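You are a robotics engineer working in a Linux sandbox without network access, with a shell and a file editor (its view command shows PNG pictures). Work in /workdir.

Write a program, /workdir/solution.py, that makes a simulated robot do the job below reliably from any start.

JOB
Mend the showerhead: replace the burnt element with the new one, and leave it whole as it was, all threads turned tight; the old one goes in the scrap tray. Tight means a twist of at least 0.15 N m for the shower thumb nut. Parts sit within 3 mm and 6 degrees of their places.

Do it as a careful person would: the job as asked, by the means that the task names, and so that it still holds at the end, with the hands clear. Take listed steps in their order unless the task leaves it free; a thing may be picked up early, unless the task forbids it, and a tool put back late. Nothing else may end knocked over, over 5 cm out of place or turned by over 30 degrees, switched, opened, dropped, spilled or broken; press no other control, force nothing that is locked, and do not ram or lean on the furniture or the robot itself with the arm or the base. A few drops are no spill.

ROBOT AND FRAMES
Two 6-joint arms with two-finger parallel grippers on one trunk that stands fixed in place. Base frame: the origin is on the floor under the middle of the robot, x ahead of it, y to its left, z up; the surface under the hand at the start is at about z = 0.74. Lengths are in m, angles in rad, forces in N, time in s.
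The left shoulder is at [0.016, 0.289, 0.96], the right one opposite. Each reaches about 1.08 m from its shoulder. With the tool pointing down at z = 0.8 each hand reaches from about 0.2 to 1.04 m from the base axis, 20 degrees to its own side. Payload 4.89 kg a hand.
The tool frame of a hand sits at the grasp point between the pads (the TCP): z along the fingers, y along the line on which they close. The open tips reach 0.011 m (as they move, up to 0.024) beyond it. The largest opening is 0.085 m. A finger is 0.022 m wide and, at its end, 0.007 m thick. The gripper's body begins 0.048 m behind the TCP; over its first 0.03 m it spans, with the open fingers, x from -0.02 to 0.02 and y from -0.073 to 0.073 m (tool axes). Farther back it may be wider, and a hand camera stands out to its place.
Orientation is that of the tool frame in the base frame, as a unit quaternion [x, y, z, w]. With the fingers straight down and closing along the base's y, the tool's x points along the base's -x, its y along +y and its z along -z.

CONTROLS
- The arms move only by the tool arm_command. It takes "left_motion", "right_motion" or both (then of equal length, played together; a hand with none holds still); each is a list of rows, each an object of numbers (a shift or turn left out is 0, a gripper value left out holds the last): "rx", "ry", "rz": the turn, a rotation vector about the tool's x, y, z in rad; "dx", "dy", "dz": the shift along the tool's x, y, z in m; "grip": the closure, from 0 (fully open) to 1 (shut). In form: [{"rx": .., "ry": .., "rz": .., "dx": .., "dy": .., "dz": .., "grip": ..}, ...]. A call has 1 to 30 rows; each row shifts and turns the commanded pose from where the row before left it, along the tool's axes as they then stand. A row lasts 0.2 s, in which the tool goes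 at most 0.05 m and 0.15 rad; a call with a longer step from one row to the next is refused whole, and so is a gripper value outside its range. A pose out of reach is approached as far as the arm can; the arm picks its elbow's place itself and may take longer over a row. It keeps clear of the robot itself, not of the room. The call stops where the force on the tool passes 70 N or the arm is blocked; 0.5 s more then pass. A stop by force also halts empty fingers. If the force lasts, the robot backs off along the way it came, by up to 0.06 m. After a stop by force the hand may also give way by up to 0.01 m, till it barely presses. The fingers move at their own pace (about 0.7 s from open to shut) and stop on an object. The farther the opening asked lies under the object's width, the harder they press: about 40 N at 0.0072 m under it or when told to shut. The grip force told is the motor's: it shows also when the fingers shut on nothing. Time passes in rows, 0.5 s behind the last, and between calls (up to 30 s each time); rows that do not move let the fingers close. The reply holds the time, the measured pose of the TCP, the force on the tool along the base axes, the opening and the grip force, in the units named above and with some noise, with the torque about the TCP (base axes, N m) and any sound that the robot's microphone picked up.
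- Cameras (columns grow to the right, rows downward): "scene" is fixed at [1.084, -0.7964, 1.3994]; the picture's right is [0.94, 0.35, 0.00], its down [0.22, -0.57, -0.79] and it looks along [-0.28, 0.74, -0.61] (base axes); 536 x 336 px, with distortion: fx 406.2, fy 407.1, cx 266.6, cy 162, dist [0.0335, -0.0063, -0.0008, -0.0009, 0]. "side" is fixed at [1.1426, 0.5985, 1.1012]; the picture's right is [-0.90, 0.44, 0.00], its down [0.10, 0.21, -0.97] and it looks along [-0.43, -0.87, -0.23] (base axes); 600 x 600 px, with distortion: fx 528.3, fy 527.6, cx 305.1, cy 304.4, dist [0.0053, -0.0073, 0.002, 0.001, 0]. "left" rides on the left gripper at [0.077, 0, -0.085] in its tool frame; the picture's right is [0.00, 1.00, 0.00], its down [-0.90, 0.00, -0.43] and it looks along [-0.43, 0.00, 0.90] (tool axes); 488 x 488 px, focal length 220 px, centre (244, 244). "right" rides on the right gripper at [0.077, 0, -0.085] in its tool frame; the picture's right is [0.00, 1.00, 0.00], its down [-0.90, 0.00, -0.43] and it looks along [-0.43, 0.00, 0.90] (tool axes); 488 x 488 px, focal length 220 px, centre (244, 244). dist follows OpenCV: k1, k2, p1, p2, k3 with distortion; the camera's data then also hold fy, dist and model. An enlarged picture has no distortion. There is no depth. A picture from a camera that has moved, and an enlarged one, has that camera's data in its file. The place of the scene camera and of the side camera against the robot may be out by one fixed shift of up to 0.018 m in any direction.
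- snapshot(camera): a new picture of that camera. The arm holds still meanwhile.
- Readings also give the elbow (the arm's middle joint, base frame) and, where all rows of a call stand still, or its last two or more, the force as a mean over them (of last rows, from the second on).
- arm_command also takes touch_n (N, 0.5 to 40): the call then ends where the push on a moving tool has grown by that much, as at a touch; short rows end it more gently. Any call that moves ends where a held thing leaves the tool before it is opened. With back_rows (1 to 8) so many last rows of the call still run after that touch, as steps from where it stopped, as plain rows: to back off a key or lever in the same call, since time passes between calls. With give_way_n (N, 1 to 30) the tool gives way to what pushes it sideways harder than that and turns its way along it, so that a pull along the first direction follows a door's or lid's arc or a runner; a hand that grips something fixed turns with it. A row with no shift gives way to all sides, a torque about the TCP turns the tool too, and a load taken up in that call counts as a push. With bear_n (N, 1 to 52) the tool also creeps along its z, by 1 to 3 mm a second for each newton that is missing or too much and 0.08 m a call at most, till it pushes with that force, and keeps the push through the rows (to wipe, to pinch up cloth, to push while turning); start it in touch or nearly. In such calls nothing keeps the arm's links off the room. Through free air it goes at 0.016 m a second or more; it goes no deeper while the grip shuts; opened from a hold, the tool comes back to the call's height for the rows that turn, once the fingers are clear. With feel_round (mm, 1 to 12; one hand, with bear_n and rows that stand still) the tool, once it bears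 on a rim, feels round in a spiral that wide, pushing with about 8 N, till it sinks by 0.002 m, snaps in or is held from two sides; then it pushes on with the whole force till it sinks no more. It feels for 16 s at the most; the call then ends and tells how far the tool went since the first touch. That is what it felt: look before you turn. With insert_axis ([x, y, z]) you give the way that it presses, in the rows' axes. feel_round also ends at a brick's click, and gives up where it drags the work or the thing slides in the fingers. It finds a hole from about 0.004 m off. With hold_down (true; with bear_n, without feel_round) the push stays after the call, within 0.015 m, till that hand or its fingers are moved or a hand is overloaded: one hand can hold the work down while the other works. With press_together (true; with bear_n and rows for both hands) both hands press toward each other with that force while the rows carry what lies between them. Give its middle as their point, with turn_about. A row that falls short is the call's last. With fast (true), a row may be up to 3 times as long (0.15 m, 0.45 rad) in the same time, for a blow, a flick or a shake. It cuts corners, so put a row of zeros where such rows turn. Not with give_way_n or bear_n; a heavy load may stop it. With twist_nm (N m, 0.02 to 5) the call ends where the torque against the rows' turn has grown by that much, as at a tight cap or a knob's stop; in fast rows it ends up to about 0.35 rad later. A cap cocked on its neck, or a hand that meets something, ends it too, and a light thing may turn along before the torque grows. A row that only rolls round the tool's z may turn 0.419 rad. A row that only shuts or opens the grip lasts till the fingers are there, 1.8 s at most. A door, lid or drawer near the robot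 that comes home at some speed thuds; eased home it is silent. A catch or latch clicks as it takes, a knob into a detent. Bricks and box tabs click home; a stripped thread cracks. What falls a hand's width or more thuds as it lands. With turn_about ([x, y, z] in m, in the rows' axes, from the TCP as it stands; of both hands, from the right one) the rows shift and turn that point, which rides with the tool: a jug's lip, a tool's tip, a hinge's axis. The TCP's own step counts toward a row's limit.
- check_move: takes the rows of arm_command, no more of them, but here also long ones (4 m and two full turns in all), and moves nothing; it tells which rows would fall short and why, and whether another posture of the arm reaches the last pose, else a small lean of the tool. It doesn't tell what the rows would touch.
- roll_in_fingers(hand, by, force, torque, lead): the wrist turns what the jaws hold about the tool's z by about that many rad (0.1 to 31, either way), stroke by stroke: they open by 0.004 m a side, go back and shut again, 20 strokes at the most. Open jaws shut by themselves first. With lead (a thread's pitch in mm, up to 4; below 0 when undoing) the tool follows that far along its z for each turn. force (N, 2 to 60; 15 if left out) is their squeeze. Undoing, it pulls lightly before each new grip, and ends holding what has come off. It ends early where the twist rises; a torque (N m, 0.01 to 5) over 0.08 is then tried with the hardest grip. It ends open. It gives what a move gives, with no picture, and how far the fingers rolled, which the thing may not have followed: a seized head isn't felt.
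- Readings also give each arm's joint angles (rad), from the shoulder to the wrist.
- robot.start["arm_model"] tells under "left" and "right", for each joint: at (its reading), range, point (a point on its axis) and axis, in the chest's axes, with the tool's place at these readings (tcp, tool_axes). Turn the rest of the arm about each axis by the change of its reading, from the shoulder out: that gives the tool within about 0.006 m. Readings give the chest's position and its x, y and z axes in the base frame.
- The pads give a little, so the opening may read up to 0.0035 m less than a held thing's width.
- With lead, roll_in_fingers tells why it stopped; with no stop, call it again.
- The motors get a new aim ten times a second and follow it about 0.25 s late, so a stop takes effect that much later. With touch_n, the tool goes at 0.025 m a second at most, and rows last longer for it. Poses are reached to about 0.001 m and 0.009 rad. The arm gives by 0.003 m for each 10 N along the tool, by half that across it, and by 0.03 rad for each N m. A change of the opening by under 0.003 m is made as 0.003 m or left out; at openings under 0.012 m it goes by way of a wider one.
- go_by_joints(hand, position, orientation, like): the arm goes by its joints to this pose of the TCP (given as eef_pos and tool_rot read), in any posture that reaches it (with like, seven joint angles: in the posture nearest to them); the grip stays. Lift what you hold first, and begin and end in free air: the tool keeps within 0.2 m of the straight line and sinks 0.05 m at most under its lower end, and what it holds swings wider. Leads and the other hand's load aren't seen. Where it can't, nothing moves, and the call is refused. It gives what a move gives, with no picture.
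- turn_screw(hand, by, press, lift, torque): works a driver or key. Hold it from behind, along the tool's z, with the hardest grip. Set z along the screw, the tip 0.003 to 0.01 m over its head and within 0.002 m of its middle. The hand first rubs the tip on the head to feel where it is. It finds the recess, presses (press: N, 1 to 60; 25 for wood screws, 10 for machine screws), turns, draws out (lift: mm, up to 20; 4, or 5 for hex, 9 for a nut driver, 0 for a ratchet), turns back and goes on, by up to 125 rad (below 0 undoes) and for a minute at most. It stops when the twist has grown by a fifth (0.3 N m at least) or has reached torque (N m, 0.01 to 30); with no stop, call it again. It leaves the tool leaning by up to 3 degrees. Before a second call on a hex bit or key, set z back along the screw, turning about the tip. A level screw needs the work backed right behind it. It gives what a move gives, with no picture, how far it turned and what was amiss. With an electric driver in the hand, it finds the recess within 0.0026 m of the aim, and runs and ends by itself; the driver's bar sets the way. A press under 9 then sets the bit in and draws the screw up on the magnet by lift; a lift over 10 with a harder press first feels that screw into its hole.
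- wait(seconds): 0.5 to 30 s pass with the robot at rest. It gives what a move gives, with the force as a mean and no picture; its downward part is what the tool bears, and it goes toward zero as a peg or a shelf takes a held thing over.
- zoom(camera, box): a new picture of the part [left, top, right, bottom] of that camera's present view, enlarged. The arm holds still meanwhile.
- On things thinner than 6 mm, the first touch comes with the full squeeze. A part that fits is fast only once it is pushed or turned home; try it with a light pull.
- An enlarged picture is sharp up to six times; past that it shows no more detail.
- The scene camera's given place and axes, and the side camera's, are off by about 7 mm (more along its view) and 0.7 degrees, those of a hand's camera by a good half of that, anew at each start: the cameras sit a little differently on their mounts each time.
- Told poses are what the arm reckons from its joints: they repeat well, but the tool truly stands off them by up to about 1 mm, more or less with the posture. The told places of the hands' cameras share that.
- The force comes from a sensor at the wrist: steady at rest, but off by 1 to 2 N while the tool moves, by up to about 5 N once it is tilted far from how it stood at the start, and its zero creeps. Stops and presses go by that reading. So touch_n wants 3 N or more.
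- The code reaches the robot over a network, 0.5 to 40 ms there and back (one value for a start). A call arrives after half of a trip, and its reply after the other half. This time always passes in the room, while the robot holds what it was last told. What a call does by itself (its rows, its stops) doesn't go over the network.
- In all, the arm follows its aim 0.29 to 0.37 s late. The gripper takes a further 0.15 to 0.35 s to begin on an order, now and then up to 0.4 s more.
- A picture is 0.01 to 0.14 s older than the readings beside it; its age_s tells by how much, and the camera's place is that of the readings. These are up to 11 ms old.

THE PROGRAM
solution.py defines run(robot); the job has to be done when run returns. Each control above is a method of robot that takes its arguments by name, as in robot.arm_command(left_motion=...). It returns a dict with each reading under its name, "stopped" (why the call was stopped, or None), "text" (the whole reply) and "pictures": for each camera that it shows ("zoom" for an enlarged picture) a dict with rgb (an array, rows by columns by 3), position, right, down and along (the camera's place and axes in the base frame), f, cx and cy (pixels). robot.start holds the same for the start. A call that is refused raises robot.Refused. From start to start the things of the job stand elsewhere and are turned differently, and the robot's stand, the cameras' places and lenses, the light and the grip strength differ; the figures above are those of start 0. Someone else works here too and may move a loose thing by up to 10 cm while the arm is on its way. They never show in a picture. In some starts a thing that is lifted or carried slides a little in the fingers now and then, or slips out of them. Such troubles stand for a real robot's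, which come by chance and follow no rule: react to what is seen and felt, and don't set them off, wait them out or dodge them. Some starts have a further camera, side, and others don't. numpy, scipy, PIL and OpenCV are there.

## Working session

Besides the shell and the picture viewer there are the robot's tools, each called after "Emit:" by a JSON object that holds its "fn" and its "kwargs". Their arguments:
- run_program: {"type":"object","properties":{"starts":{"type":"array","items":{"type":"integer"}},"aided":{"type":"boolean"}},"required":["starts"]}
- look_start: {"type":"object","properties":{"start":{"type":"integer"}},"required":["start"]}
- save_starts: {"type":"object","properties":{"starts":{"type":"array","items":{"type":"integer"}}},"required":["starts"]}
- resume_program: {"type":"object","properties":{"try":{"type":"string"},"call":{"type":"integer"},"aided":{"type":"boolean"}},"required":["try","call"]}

Start 0 reads:
time_s: 0.0
left_eef_pos: [0.549, 0.1136, 1.0468]
left_tool_rot: [0.0, 1.0, 0.0, 0.0]
left_contact_force: [0.0, 0.0, 0.0]
left_moment: [0.0, 0.0, 0.0]
left_finger_gap: 0.0853
left_finger_force: 0.1
left_joint angles: [0.326, 0.188, 0.0, 1.611, 1.799, 1.571, 0.326]
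left_elbow: [0.133, 0.3879, 1.3779]
right_eef_pos: [0.5946, -0.3056, 1.0518]
right_tool_rot: [0.002, 1.0, 0.0, 0.001]
right_contact_force: [0.0, 0.0, 0.0]
right_moment: [0.0, 0.0, 0.0]
right_finger_gap: 0.0853
right_finger_force: 0.0
right_joint angles: [-0.037, 0.113, 0.0, 1.686, 1.801, 1.571, -0.033]
right_elbow: [0.108, -0.415, 1.382]
chest position: [0.0, 0.0002, 0.96]
chest axes: [[1.0, 0.0, 0.0], [0.0, 1.0, 0.0], [0.0, 0.0, 1.0]]
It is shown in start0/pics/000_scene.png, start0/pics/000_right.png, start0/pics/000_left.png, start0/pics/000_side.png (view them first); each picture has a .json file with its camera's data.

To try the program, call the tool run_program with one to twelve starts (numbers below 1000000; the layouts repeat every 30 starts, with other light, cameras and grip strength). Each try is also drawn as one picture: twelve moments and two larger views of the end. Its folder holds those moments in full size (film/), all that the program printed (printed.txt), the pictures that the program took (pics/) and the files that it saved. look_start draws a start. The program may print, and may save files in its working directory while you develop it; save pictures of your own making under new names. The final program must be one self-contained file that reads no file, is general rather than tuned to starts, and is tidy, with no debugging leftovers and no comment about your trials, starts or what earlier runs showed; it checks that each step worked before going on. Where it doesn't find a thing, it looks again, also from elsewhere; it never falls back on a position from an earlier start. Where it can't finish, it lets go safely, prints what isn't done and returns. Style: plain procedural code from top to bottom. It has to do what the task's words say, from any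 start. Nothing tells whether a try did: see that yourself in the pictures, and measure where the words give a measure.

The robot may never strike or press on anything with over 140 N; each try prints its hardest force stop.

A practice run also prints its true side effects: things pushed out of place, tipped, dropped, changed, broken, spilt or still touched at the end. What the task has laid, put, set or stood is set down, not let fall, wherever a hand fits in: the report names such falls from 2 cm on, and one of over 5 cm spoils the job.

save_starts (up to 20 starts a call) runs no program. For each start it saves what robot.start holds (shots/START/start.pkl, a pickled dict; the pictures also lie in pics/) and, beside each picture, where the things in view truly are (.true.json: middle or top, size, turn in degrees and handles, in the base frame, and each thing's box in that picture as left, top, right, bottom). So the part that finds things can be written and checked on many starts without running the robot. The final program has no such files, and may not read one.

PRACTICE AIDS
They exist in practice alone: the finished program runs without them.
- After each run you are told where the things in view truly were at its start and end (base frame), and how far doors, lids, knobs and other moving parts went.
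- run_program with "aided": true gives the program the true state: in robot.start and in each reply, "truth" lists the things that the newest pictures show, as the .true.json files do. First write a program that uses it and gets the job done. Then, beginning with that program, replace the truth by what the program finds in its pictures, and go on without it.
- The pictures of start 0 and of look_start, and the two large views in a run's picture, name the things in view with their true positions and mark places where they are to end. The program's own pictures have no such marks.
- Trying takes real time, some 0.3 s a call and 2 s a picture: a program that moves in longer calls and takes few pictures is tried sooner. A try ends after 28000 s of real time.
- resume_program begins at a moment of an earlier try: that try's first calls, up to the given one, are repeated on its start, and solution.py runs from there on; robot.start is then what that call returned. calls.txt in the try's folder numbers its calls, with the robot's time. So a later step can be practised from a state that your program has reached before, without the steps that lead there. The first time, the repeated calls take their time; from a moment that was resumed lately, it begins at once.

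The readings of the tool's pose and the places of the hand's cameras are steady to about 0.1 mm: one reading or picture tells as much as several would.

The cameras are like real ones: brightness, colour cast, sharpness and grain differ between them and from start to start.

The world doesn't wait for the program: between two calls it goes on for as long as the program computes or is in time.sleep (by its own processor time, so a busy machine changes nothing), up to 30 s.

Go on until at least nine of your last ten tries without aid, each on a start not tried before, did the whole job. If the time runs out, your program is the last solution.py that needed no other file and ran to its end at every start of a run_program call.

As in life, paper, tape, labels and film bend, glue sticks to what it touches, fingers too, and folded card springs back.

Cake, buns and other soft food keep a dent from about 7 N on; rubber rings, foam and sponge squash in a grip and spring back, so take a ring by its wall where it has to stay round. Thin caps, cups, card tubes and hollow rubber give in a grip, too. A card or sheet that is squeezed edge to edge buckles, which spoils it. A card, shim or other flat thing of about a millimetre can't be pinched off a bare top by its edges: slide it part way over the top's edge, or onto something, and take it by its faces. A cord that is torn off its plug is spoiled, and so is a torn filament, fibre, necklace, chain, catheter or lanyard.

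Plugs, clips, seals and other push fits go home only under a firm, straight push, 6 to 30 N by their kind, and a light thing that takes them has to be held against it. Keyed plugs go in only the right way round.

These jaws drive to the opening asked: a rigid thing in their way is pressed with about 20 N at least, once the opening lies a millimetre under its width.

```bash
cd /workdir; ls -laR . | head -50; for f in start0/pics/*.json; do echo $f; cat $f; echo; done; nproc; free -g; python3 -V
```

```text
.:
total 16
drwxr-xr-x  4 agent agent 4096 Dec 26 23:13 .
drwxr-xr-x 22 root  root  4096 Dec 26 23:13 ..
drwxr-xr-x  2 agent agent 4096 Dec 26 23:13 pics
drwxr-xr-x  3 agent agent 4096 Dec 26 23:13 start0

./pics:
total 8
drwxr-xr-x 2 agent agent 4096 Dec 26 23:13 .
drwxr-xr-x 4 agent agent 4096 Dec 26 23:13 ..

./start0:
total 12
drwxr-xr-x 3 agent agent 4096 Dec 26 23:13 .
drwxr-xr-x 4 agent agent 4096 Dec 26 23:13 ..
drwxr-xr-x 2 agent agent 4096 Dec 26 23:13 pics

./start0/pics:
total 1400
drwxr-xr-x 2 agent agent   4096 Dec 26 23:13 .
drwxr-xr-x 3 agent agent   4096 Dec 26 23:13 ..
-rw-r--r-- 1 agent agent    194 Jan  1  1970 000_left.json
-rw-r--r-- 1 agent agent 319704 Jan  1  1970 000_left.png
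-rw-r--r-- 1 agent agent    198 Jan  1  1970 000_right.json
-rw-r--r-- 1 agent agent 318499 Jan  1  1970 000_right.png
-rw-r--r-- 1 agent agent    275 Jan  1  1970 000_scene.json
-rw-r--r-- 1 agent agent 255353 Jan  1  1970 000_scene.png
-rw-r--r-- 1 agent agent    274 Jan  1  1970 000_side.json
-rw-r--r-- 1 agent agent 506887 Jan  1  1970 000_side.png
start0/pics/000_left.json
{"position": [0.4723, 0.1137, 1.1318], "right": [-0.0019, 1.0, -0.0005], "down": [0.902, 0.0019, 0.4319], "along": [0.4319, 0.0005, -0.902], "f": 220.4, "cx": 244.0, "cy": 244.0, "age_s": 0.053}
start0/pics/000_right.json
{"position": [0.5167, -0.3056, 1.1361], "right": [0.0014, 1.0, -0.0009], "down": [0.9012, -0.0009, 0.4333], "along": [0.4334, -0.0015, -0.9012], "f": 220.4, "cx": 244.0, "cy": 244.0, "age_s": 0.031}
start0/pics/000_scene.json
{"position": [1.084, -0.7964, 1.3994], "right": [0.9353, 0.354, 0.0], "down": [0.2153, -0.5688, -0.7938], "along": [-0.281, 0.7424, -0.6082], "f": 406.2, "cx": 266.6, "cy": 162.0, "fy": 407.1, "dist": [0.0335, -0.0063, -0.0008, -0.0009, 0], "model": "radial", "age_s": 0.045}
start0/pics/000_side.json
{"position": [1.1426, 0.5985, 1.1012], "right": [-0.8971, 0.4418, 0.0], "down": [0.1032, 0.2096, -0.9723], "along": [-0.4296, -0.8723, -0.2337], "f": 528.3, "cx": 305.1, "cy": 304.4, "fy": 527.6, "dist": [0.0053, -0.0073, 0.002, 0.001, 0], "model": "radial", "age_s": 0.084}
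2
               total        used        free      shared  buff/cache   available
Mem:               3           0           3           0           0           3
Swap:              0           0           0
Python 3.13.15
```

View /workdir/start0/pics/000_scene.png

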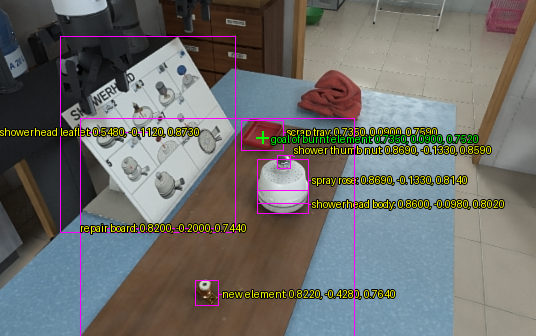

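View /workdir/start0/pics/000_right.png

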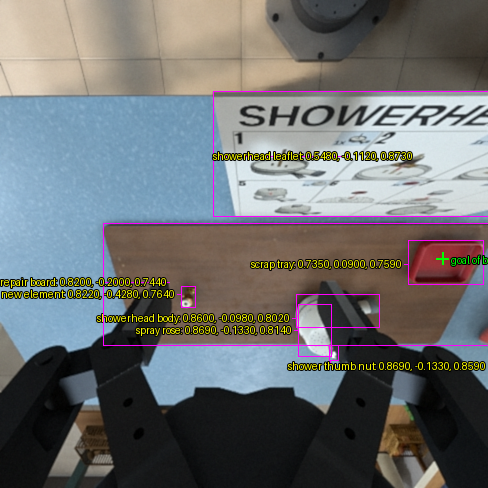

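View /workdir/start0/pics/000_left.png

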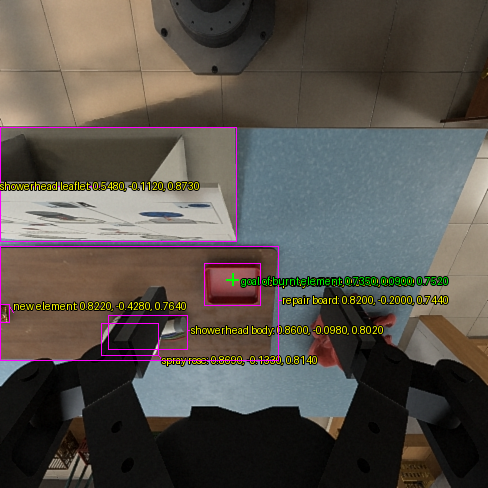

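View /workdir/start0/pics/000_side.png

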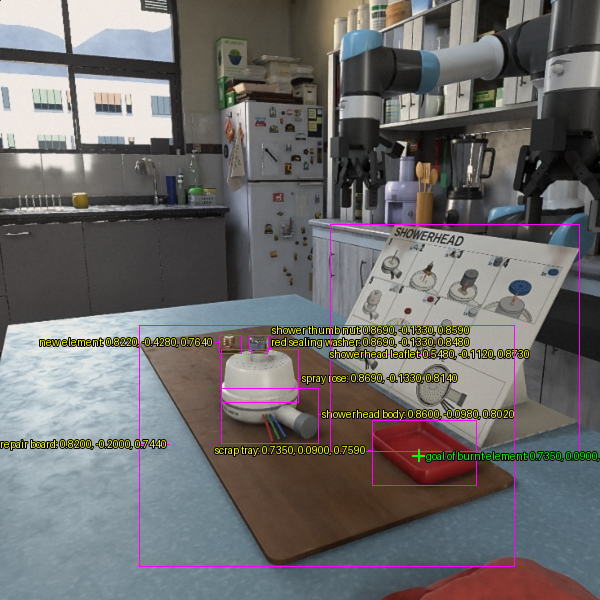

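Emit:
{"fn": "save_starts", "kwargs": {"starts": [0,1,2,3,4,5,6,7,8,9,10,11,12,13,14,15,16,17,18,19]}}

```text
shots/0: start.pkl, pics/000_scene.true.json, pics/000_right.true.json, pics/000_left.true.json, pics/000_side.true.json
shots/1: start.pkl, pics/000_scene.true.json, pics/000_right.true.json, pics/000_left.true.json, pics/000_side.true.json
shots/2: start.pkl, pics/000_scene.true.json, pics/000_right.true.json, pics/000_left.true.json, pics/000_side.true.json
shots/3: start.pkl, pics/000_scene.true.json, pics/000_right.true.json, pics/000_left.true.json, pics/000_side.true.json
shots/4: start.pkl, pics/000_scene.true.json, pics/000_right.true.json, pics/000_left.true.json, pics/000_side.true.json
shots/5: start.pkl, pics/000_scene.true.json, pics/000_right.true.json, pics/000_left.true.json, pics/000_side.true.json
shots/6: start.pkl, pics/000_scene.true.json, pics/000_right.true.json, pics/000_left.true.json, pics/000_side.true.json
shots/7: start.pkl, pics/000_scene.true.json, pics/000_right.true.json, pics/000_left.true.json, pics/000_side.true.json
shots/8: start.pkl, pics/000_scene.true.json, pics/000_right.true.json, pics/000_left.true.json, pics/000_side.true.json
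shots/9: start.pkl, pics/000_scene.true.json, pics/000_right.true.json, pics/000_left.true.json, pics/000_side.true.json
shots/10: start.pkl, pics/000_scene.true.json, pics/000_right.true.json, pics/000_left.true.json, pics/000_side.true.json
shots/11: start.pkl, pics/000_scene.true.json, pics/000_right.true.json, pics/000_left.true.json, pics/000_side.true.json
shots/12: start.pkl, pics/000_scene.true.json, pics/000_right.true.json, pics/000_left.true.json, pics/000_side.true.json
shots/13: start.pkl, pics/000_scene.true.json, pics/000_right.true.json, pics/000_left.true.json, pics/000_side.true.json
shots/14: start.pkl, pics/000_scene.true.json, pics/000_right.true.json, pics/000_left.true.json, pics/000_side.true.json
shots/15: start.pkl, pics/000_scene.true.json, pics/000_right.true.json, pics/000_left.true.json, pics/000_side.true.json
shots/16: start.pkl, pics/000_scene.true.json, pics/000_right.true.json, pics/000_left.true.json, pics/000_side.true.json
shots/17: start.pkl, pics/000_scene.true.json, pics/000_right.true.json, pics/000_left.true.json, pics/000_side.true.json
shots/18: start.pkl, pics/000_scene.true.json, pics/000_right.true.json, pics/000_left.true.json, pics/000_side.true.json
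shots/19: start.pkl, pics/000_scene.true.json, pics/000_right.true.json, pics/000_left.true.json, pics/000_side.true.json
```

```bash
cd /workdir; cat > solution.py <<'EOF'
import numpy as np
from PIL import Image
def run(robot):
    s = robot.start
    print({k: v for k, v in s.items() if k not in ('pictures',)})
    for name, box in [('side',[330,220,590,480]),('side',[370,220,490,340]),('side',[460,240,580,360]),('side',[330,300,450,420]),('side',[410,330,530,450]),('side',[210,320,330,440]),('scene',[55,30,245,230]),('scene',[245,145,320,220]),('scene',[180,265,236,321])]:
        r = robot.zoom(camera=name, box=box)
        print(r['text'])
        print({k:(v if k!='rgb' else v.shape) for k,v in r['pictures']['zoom'].items()})
EOF
```

```text
(no output)
```

Emit:
{"fn": "run_program", "kwargs": {"starts": [0], "aided": true}}

```text
start 0: the program ran to its end; ended at 0 s after 9 calls; force stops 0; side effects: none; picture: runs/002_start0/film.png
truly, at the start (base frame, m): showerhead body middle [0.86, -0.098, 0.802], turned 105.0 degrees; new element middle [0.822, -0.428, 0.764], turned 159.0 degrees; spray rose middle [0.869, -0.133, 0.814], turned 105.0 degrees; red sealing washer middle [0.869, -0.133, 0.848], turned 105.0 degrees; shower thumb nut middle [0.869, -0.133, 0.859], turned 105.0 degrees; shower scrap top [0.735, 0.09, 0.752], turned 90.0 degrees; showerhead leaflet middle [0.548, -0.112, 0.873], turned 90.0 degrees; scrap tray middle [0.735, 0.09, 0.759], turned 90.0 degrees; repair board middle [0.82, -0.2, 0.744], turned 90.0 degrees
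truly, at the end (base frame, m): showerhead body middle [0.86, -0.098, 0.802], turned 105.0 degrees; new element middle [0.822, -0.428, 0.764], turned 159.0 degrees; spray rose middle [0.869, -0.133, 0.814], turned 105.0 degrees; red sealing washer middle [0.869, -0.133, 0.848], turned 105.0 degrees; shower thumb nut middle [0.869, -0.133, 0.859], turned 105.0 degrees; shower scrap top [0.735, 0.09, 0.752], turned 90.0 degrees; showerhead leaflet middle [0.548, -0.112, 0.873], turned 90.0 degrees; scrap tray middle [0.735, 0.09, 0.759], turned 90.0 degrees; repair board middle [0.82, -0.2, 0.744], turned 90.0 degrees
 1219.1, 'cx': -56.8, 'cy': 195.3, 'age_s': 0.067, 'rgb': (600, 600, 3)}
4.99 times; it has an f, cx and cy of its own
{'position': array([1.1426, 0.5985, 1.1012]), 'right': array([-0.8971,  0.4418,  0.    ]), 'down': array([ 0.1032,  0.2096, -0.9723]), 'along': array([-0.4296, -0.8723, -0.2337]), 'f': 2636.5, 'cx': -322.9, 'cy': 422.1, 'age_s': 0.097, 'rgb': (600, 600, 3)}
4.99 times; it has an f, cx and cy of its own
{'position': array([1.1426, 0.5985, 1.1012]), 'right': array([-0.8971,  0.4418,  0.    ]), 'down': array([ 0.1032,  0.2096, -0.9723]), 'along': array([-0.4296, -0.8723, -0.2337]), 'f': 2636.5, 'cx': -770.5, 'cy': 322.9, 'age_s': 0.061, 'rgb': (600, 600, 3)}
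5.00 times; it has an f, cx and cy of its own
{'position': array([1.1426, 0.5985, 1.1012]), 'right': array([-0.8971,  0.4418,  0.    ]), 'down': array([ 0.1032,  0.2096, -0.9723]), 'along': array([-0.4296, -0.8723, -0.2337]), 'f': 2640.1, 'cx': -123.9, 'cy': 22.3, 'age_s': 0.081, 'rgb': (600, 600, 3)}
5.00 times; it has an f, cx and cy of its own
{'position': array([1.1426, 0.5985, 1.1012]), 'right': array([-0.8971,  0.4418,  0.    ]), 'down': array([ 0.1032,  0.2096, -0.9723]), 'along': array([-0.4296, -0.8723, -0.2337]), 'f': 2643.7, 'cx': -523.4, 'cy': -127.4, 'age_s': 0.044, 'rgb': (600, 600, 3)}
5.00 times; it has an f, cx and cy of its own
{'position': array([1.1426, 0.5985, 1.1012]), 'right': array([-0.8971,  0.4418,  0.    ]), 'down': array([ 0.1032,  0.2096, -0.9723]), 'along': array([-0.4296, -0.8723, -0.2337]), 'f': 2641.9, 'cx': 475.6, 'cy': -78.0, 'age_s': 0.074, 'rgb': (600, 600, 3)}
1.67 times; it has an f, cx and cy of its own
{'position': array([ 1.084 , -0.7964,  1.3994]), 'right': array([0.9353, 0.354 , 0.    ]), 'down': array([ 0.2153, -0.5688, -0.7938]), 'along': array([-0.281 ,  0.7424, -0.6082]), 'f': 677.4, 'cx': 460.4, 'cy': 218.6, 'age_s': 0.066, 'rgb': (332, 536, 3)}
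4.44 times; it has an f, cx and cy of its own
{'position': array([ 1.084 , -0.7964,  1.3994]), 'right': array([0.9353, 0.354 , 0.    ]), 'down': array([ 0.2153, -0.5688, -0.7938]), 'along': array([-0.281 ,  0.7424, -0.6082]), 'f': 1801.8, 'cx': 197.3, 'cy': 75.1, 'age_s': 0.076, 'rgb': (332, 536, 3)}
5.98 times; it has an f, cx and cy of its own
{'position': array([ 1.084 , -0.7964,  1.3994]), 'right': array([0.9353, 0.354 , 0.    ]), 'down': array([ 0.2153, -0.5688, -0.7938]), 'along': array([-0.281 ,  0.7424, -0.6082]), 'f': 2428.8, 'cx': 616.5, 'cy': -612.5, 'age_s': 0.096, 'rgb': (332, 536, 3)}
```

```bash
cd /workdir; ls -R runs | head -60; cat runs/002_start0/printed.txt | head -c 7000; echo; cat shots/0/pics/000_side.true.json
```

```text
runs:
002_start0

runs/002_start0:
calls.txt
film
film.png
pics
printed.txt
solution.py

runs/002_start0/film:
00_0s.png
01_0s.png
02_0s.png
03_0s.png
04_0s.png
05_0s.png
06_0s.png
07_0s.png
08_0s.png
09_0s.png
10_0s.png
11_0s.png

runs/002_start0/pics:
000_left.json
000_left.png
000_right.json
000_right.png
000_scene.json
000_scene.png
000_side.json
000_side.png
001_zoom.json
001_zoom.png
002_zoom.json
002_zoom.png
003_zoom.json
003_zoom.png
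004_zoom.json
004_zoom.png
005_zoom.json
005_zoom.png
006_zoom.json
006_zoom.png
007_zoom.json
007_zoom.png
008_zoom.json
008_zoom.png
009_zoom.json
009_zoom.png
{'stopped': None, 'text': 'time_s: 0.0\nleft_eef_pos: [0.549, 0.1136, 1.0468]\nleft_tool_rot: [0.0, 1.0, 0.0, 0.0]\nleft_contact_force: [0.0, 0.0, 0.0]\nleft_moment: [0.0, 0.0, 0.0]\nleft_finger_gap: 0.0853\nleft_finger_force: 0.1\nleft_joint angles: [0.326, 0.188, 0.0, 1.611, 1.799, 1.571, 0.326]\nleft_elbow: [0.133, 0.3879, 1.3779]\nright_eef_pos: [0.5946, -0.3056, 1.0518]\nright_tool_rot: [0.002, 1.0, 0.0, 0.001]\nright_contact_force: [0.0, 0.0, 0.0]\nright_moment: [0.0, 0.0, 0.0]\nright_finger_gap: 0.0853\nright_finger_force: 0.0\nright_joint angles: [-0.037, 0.113, 0.0, 1.686, 1.801, 1.571, -0.033]\nright_elbow: [0.108, -0.415, 1.382]\nchest position: [0.0, 0.0002, 0.96]\nchest axes: [[1.0, 0.0, 0.0], [0.0, 1.0, 0.0], [0.0, 0.0, 1.0]]', 'time_s': 0.0, 'left_eef_pos': [0.549, 0.1136, 1.0468], 'left_tool_rot': [0.0, 1.0, 0.0, 0.0], 'left_contact_force': [0.0, 0.0, 0.0], 'left_moment': [0.0, 0.0, 0.0], 'left_finger_gap': 0.0853, 'left_finger_force': 0.1, 'left_joint angles': [0.326, 0.188, 0.0, 1.611, 1.799, 1.571, 0.326], 'left_elbow': [0.133, 0.3879, 1.3779], 'right_eef_pos': [0.5946, -0.3056, 1.0518], 'right_tool_rot': [0.002, 1.0, 0.0, 0.001], 'right_contact_force': [0.0, 0.0, 0.0], 'right_moment': [0.0, 0.0, 0.0], 'right_finger_gap': 0.0853, 'right_finger_force': 0.0, 'right_joint angles': [-0.037, 0.113, 0.0, 1.686, 1.801, 1.571, -0.033], 'right_elbow': [0.108, -0.415, 1.382], 'chest position': [0.0, 0.0002, 0.96], 'chest axes': [[1.0, 0.0, 0.0], [0.0, 1.0, 0.0], [0.0, 0.0, 1.0]], 'truth': [{'name': 'showerhead body', 'centre': [0.86, -0.098, 0.802], 'size': [0.19, 0.116, 0.109], 'yaw': 105.0, 'tilt': 0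, 'foot_top_z': [0.748, 0.856]}, {'name': 'new element', 'centre': [0.822, -0.428, 0.764], 'size': [0.044, 0.023, 0.033], 'yaw': 159.0, 'tilt': 0, 'foot_top_z': [0.748, 0.781]}, {'name': 'spray rose', 'centre': [0.869, -0.133, 0.814], 'size': [0.116, 0.116, 0.064], 'yaw': 105.0, 'tilt': 0, 'foot_top_z': [0.782, 0.846]}, {'name': 'red sealing washer', 'centre': [0.869, -0.133, 0.848], 'size': [0.023, 0.023, 0.005], 'yaw': 105.0, 'tilt': 0, 'foot_top_z': [0.846, 0.851]}, {'name': 'shower thumb nut', 'centre': [0.869, -0.133, 0.859], 'size': [0.03, 0.03, 0.016], 'yaw': 105.0, 'tilt': 0, 'foot_top_z': [0.851, 0.867]}, {'name': 'shower scrap', 'top': [0.735, 0.09, 0.752], 'size': [0.104, 0.084], 'yaw': 90.0}, {'name': 'showerhead leaflet', 'centre': [0.548, -0.112, 0.873], 'size': [0.42, 0.193, 0.265], 'yaw': 90.0, 'tilt': 0, 'foot_top_z': [0.74, 1.005]}, {'name': 'scrap tray', 'centre': [0.735, 0.09, 0.759], 'size': [0.11, 0.09, 0.022], 'yaw': 90.0, 'tilt': 0, 'foot_top_z': [0.748, 0.77]}, {'name': 'repair board', 'centre': [0.82, -0.2, 0.744], 'size': [0.756, 0.316, 0.008], 'yaw': 90.0, 'tilt': 0, 'foot_top_z': [0.74, 0.748]}], 'arm_model': {'left': {'at': [0.3255, 0.1878, 0.0, 1.61129, 1.79961, 1.57062, 0.32585], 'range': [[-2.96706, 2.96706], [-1.65806, 1.95477], [0.0, 0.0], [0.03491, 2.86234], [-1.15192, 4.76475], [-2.96706, 2.96706], [-3.05433, 3.05433]], 'point': [[0.06, 0.42, 0.0], [0.0159, 0.2892, 0.0], [0.0159, 0.2892, 0.0], [0.1329, 0.388, 0.4175], [0.4947, 0.2659, 0.3288], [0.4541, 0.1456, 0.3288], [0.5489, 0.1135, 0.2289]], 'axis': [[0.0, 0.0, -1.0], [0.3198, 0.9475, 0.0], [0.0, 0.0, 0.0], [0.3198, 0.9475, 0.0], [-0.3198, -0.9475, 0.0], [0.9475, -0.3198, 0.0006], [-0.0005, 0.0004, 1.0]], 'slides': [False, False, False, False, False, False, False], 'tcp': [0.549,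 0.1135, 0.0868], 'tool_axes': [[-1.0, -0.0004, -0.0005], [-0.0004, 1.0, -0.0004], [0.0005, -0.0004, -1.0]]}, 'right': {'at': [-0.03665, 0.11275, 0.0, 1.68634, 1.80118, 1.57149, -0.03386], 'range': [[-2.96706, 2.96706], [-1.65806, 1.95477], [0.0, 0.0], [0.03491, 2.86234], [-1.15192, 4.76475], [-2.96706, 2.96706], [-3.05433, 3.05433]], 'point': [[0.06, -0.42, 0.0], [0.0651, -0.2821, 0.0], [0.0651, -0.2821, 0.0], [0.108, -0.4148, 0.4223], [0.4896, -0.4288, 0.3336], [0.4943, -0.3019, 0.3336], [0.5944, -0.3056, 0.2338]], 'axis': [[0.0, 0.0, 1.0], [0.0367, 0.9993, 0.0], [0.0, 0.0, 0.0], [0.0367, 0.9993, 0.0], [-0.0367, -0.9993, 0.0], [-0.9993, 0.0367, -0.0021], [0.002, -0.0008, -1.0]], 'slides': [False, False, False, False, False, False, False], 'tcp': [0.5947, -0.3057, 0.0917], 'tool_axes': [[-1.0, 0.0029, -0.002], [0.0029, 1.0, -0.0008], [0.002, -0.0008, -1.0]]}}}
2.31 times; it has an f, cx and cy of its own
{'position': array([1.1426, 0.5985, 1.1012]), 'right': array([-0.8971,  0.4418,  0.    ]), 'down': array([ 0.1032,  0.2096, -0.9723]), 'along': array([-0.4296, -0.8723, -0.2337]), 'f': 1219.1, 'cx': -56.8, 'cy': 195.3, 'age_s': 0.067, 'rgb': (600, 600, 3)}
4.99 times; it has an f, cx and cy of its own
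{'position': array([1.1426, 0.5985, 1.1012]), 'right': array([-0.8971,  0.4418,  0.    ]), 'down': array([ 0.1032,  0.2096, -0.9723]), 'along': array([-0.4296, -0.8723, -0.2337]), 'f': 2636.5, 'cx': -322.9, 'cy': 422.1, 'age_s': 0.097, 'rgb': (600, 600, 3)}
4.99 times; it has an f, cx and cy of its own
{'position': array([1.1426, 0.5985, 1.1012]), 'right': array([-0.8971,  0.4418,  0.    ]), 'down': array([ 0.1032,  0.2096, -0.9723]), 'along': array([-0.4296, -0.8723, -0.2337]), 'f': 2636.5, 'cx': -770.5, 'cy': 322.9, 'age_s': 0.061, 'rgb': (600, 600, 3)}
5.00 times; it has an f, cx and cy of its own
{'position': array([1.1426, 0.5985, 1.1012]), 'right': array([-0.8971,  0.4418,  0.    ]), 'down': array([ 0.1032,  0.2096, -0.9723]), 'along': array([-0.4296, -0.8723, -0.2337]), 'f': 2640.1, 'cx': -123.9, 'cy': 22.3, 'age_s': 0.081, 'rgb': (600, 600, 3)}
5.00 times; it has an f, cx and cy of its own
{'position': array([1.1426, 0.5985, 1.1012]), 'right': array([-0.8971,  0.4418,  0.    ]), 'down': array([ 0.1032,  0.2096, -0.9723]), 'along': array([-0.4296, -0.8723, -0.2337]), 'f': 2643.7, 'cx': -523.4, 'cy': -127.4, 'age_s': 0.044, 'rgb': (600, 600, 3)}
5.00 times; it has an f, cx and cy of its own
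{'position': array([1.1426, 0.5985, 1.1012]), 'right': array([-0.8971,  0.4418,  0.    ]), 'down': array([ 0.1032,  0.2096, -0.9723]), 'along': array([-0.4296, -0.8723, -0.2337]), 'f': 2641.9, 'cx': 475.6, 'cy': -78.0, 'age_s': 0.074, 'rgb': (600, 600, 3)}
1.67 times; it has an f, cx and cy of its own
{'position': array([ 1.084 , -0.7964,  1.3994]), 'right': array([0.9353, 0.354 , 0.    ]), 'down': array([ 0.2153, -0.5688, -0.7938]), 'along': array([-0.281 ,  0.7424, -0.6082]), 'f': 677.4, 'cx': 460.4, 'cy': 218.6, 'age_s': 0.066, 'rgb': (332, 536, 3)}
4.44 times; it has an f, cx and cy of its own
{'position': array([ 1.084 , -0.7964,  1.3994]), 'right': array([0.9353, 0.354 , 0.    ]), 'down': array([ 0.2153, -0.5688, -0.7938]), 'along': array([-0.281 ,  0.7424, -0.6082]), 'f': 1801.8, 'cx': 197.3, 'cy': 75.1, 'age_s': 0.076, 'rgb': (332, 536, 3)}
5.98 times; it has an f, cx and cy of its own
{'position': array([ 1.084 , -0.7964,  1.3994]), 'right': array([0.9353, 0.354 , 0.    ]), 'down': array([ 0.2153, -0.5688, -0.7938]), 'along': array([-0.281 ,  0.7424, -0.6082]), 'f': 2428.8, 'cx': 616.5, 'cy': -612
{"time_s": 0.0, "things": [{"name": "showerhead body", "centre": [0.86, -0.098, 0.802], "size": [0.19, 0.116, 0.109], "yaw": 105.0, "tilt": 0, "foot_top_z": [0.748, 0.856], "box": [221, 388, 318, 443]}, {"name": "new element", "centre": [0.822, -0.428, 0.764], "size": [0.044, 0.023, 0.033], "yaw": 159.0, "tilt": 0, "foot_top_z": [0.748, 0.781], "box": [219, 335, 241, 353]}, {"name": "spray rose", "centre": [0.869, -0.133, 0.814], "size": [0.116, 0.116, 0.064], "yaw": 105.0, "tilt": 0, "foot_top_z": [0.782, 0.846], "box": [221, 349, 298, 402]}, {"name": "red sealing washer", "centre": [0.869, -0.133, 0.848], "size": [0.023, 0.023, 0.005], "yaw": 105.0, "tilt": 0, "foot_top_z":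 [0.846, 0.851], "box": [251, 349, 267, 353]}, {"name": "shower thumb nut", "centre": [0.869, -0.133, 0.859], "size": [0.03, 0.03, 0.016], "yaw": 105.0, "tilt": 0, "foot_top_z": [0.851, 0.867], "box": [249, 335, 268, 351]}, {"name": "shower scrap", "top": [0.735, 0.09, 0.752], "size": [0.104, 0.084], "yaw": 90.0}, {"name": "showerhead leaflet", "centre": [0.548, -0.112, 0.873], "size": [0.42, 0.193, 0.265], "yaw": 90.0, "tilt": 0, "foot_top_z": [0.74, 1.005], "box": [330, 224, 579, 451]}, {"name": "scrap tray", "centre": [0.735, 0.09, 0.759], "size": [0.11, 0.09, 0.022], "yaw": 90.0, "tilt": 0, "foot_top_z": [0.748, 0.77], "box": [372, 420, 476, 485]}, {"name": "repair board", "centre": [0.82, -0.2, 0.744], "size": [0.756, 0.316, 0.008], "yaw": 90.0, "tilt": 0, "foot_top_z": [0.74, 0.748], "box": [139, 325, 514, 566]}]}
```

View /workdir/runs/002_start0/pics/001_zoom.png

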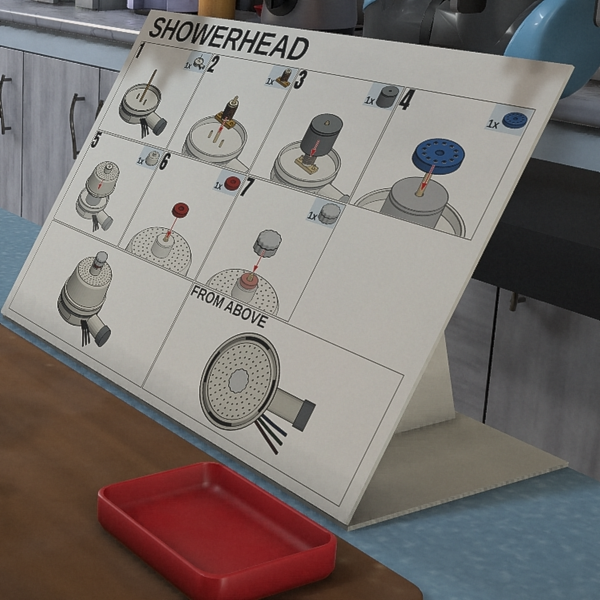

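```bash
cd /workdir; cat > mont.py <<'EOF'
import sys
from PIL import Image, ImageDraw
def mont(files, out, cols=3, w=None, labels=None):
    ims=[Image.open(f).convert('RGB') if isinstance(f,str) else f for f in files]
    if w: ims=[i.resize((w,int(i.height*w/i.width)),Image.LANCZOS) for i in ims]
    W=max(i.width for i in ims);H=max(i.height for i in ims)
    rows=(len(ims)+cols-1)//cols
    M=Image.new('RGB',(W*cols,H*rows))
    d=ImageDraw.Draw(M)
    for k,i in enumerate(ims):
        M.paste(i,((k%cols)*W,(k//cols)*H))
        t=labels[k] if labels else (files[k].replace('runs/','').replace('pics/','')[-32:] if isinstance(files[k],str) else str(k))
        d.text(((k%cols)*W+3,(k//cols)*H+2),t,fill=(255,255,0))
    M.save(out)
if __name__=='__main__':
    mont(sys.argv[4:],sys.argv[1],int(sys.argv[2]),int(sys.argv[3]) or None)
EOF
python3 mont.py m.png 2 0 runs/002_start0/pics/00{2,3,4,5}_zoom.png; python3 mont.py m2.png 2 0 runs/002_start0/pics/00{6,7,8,9}_zoom.png
```

```text
(no output)
```

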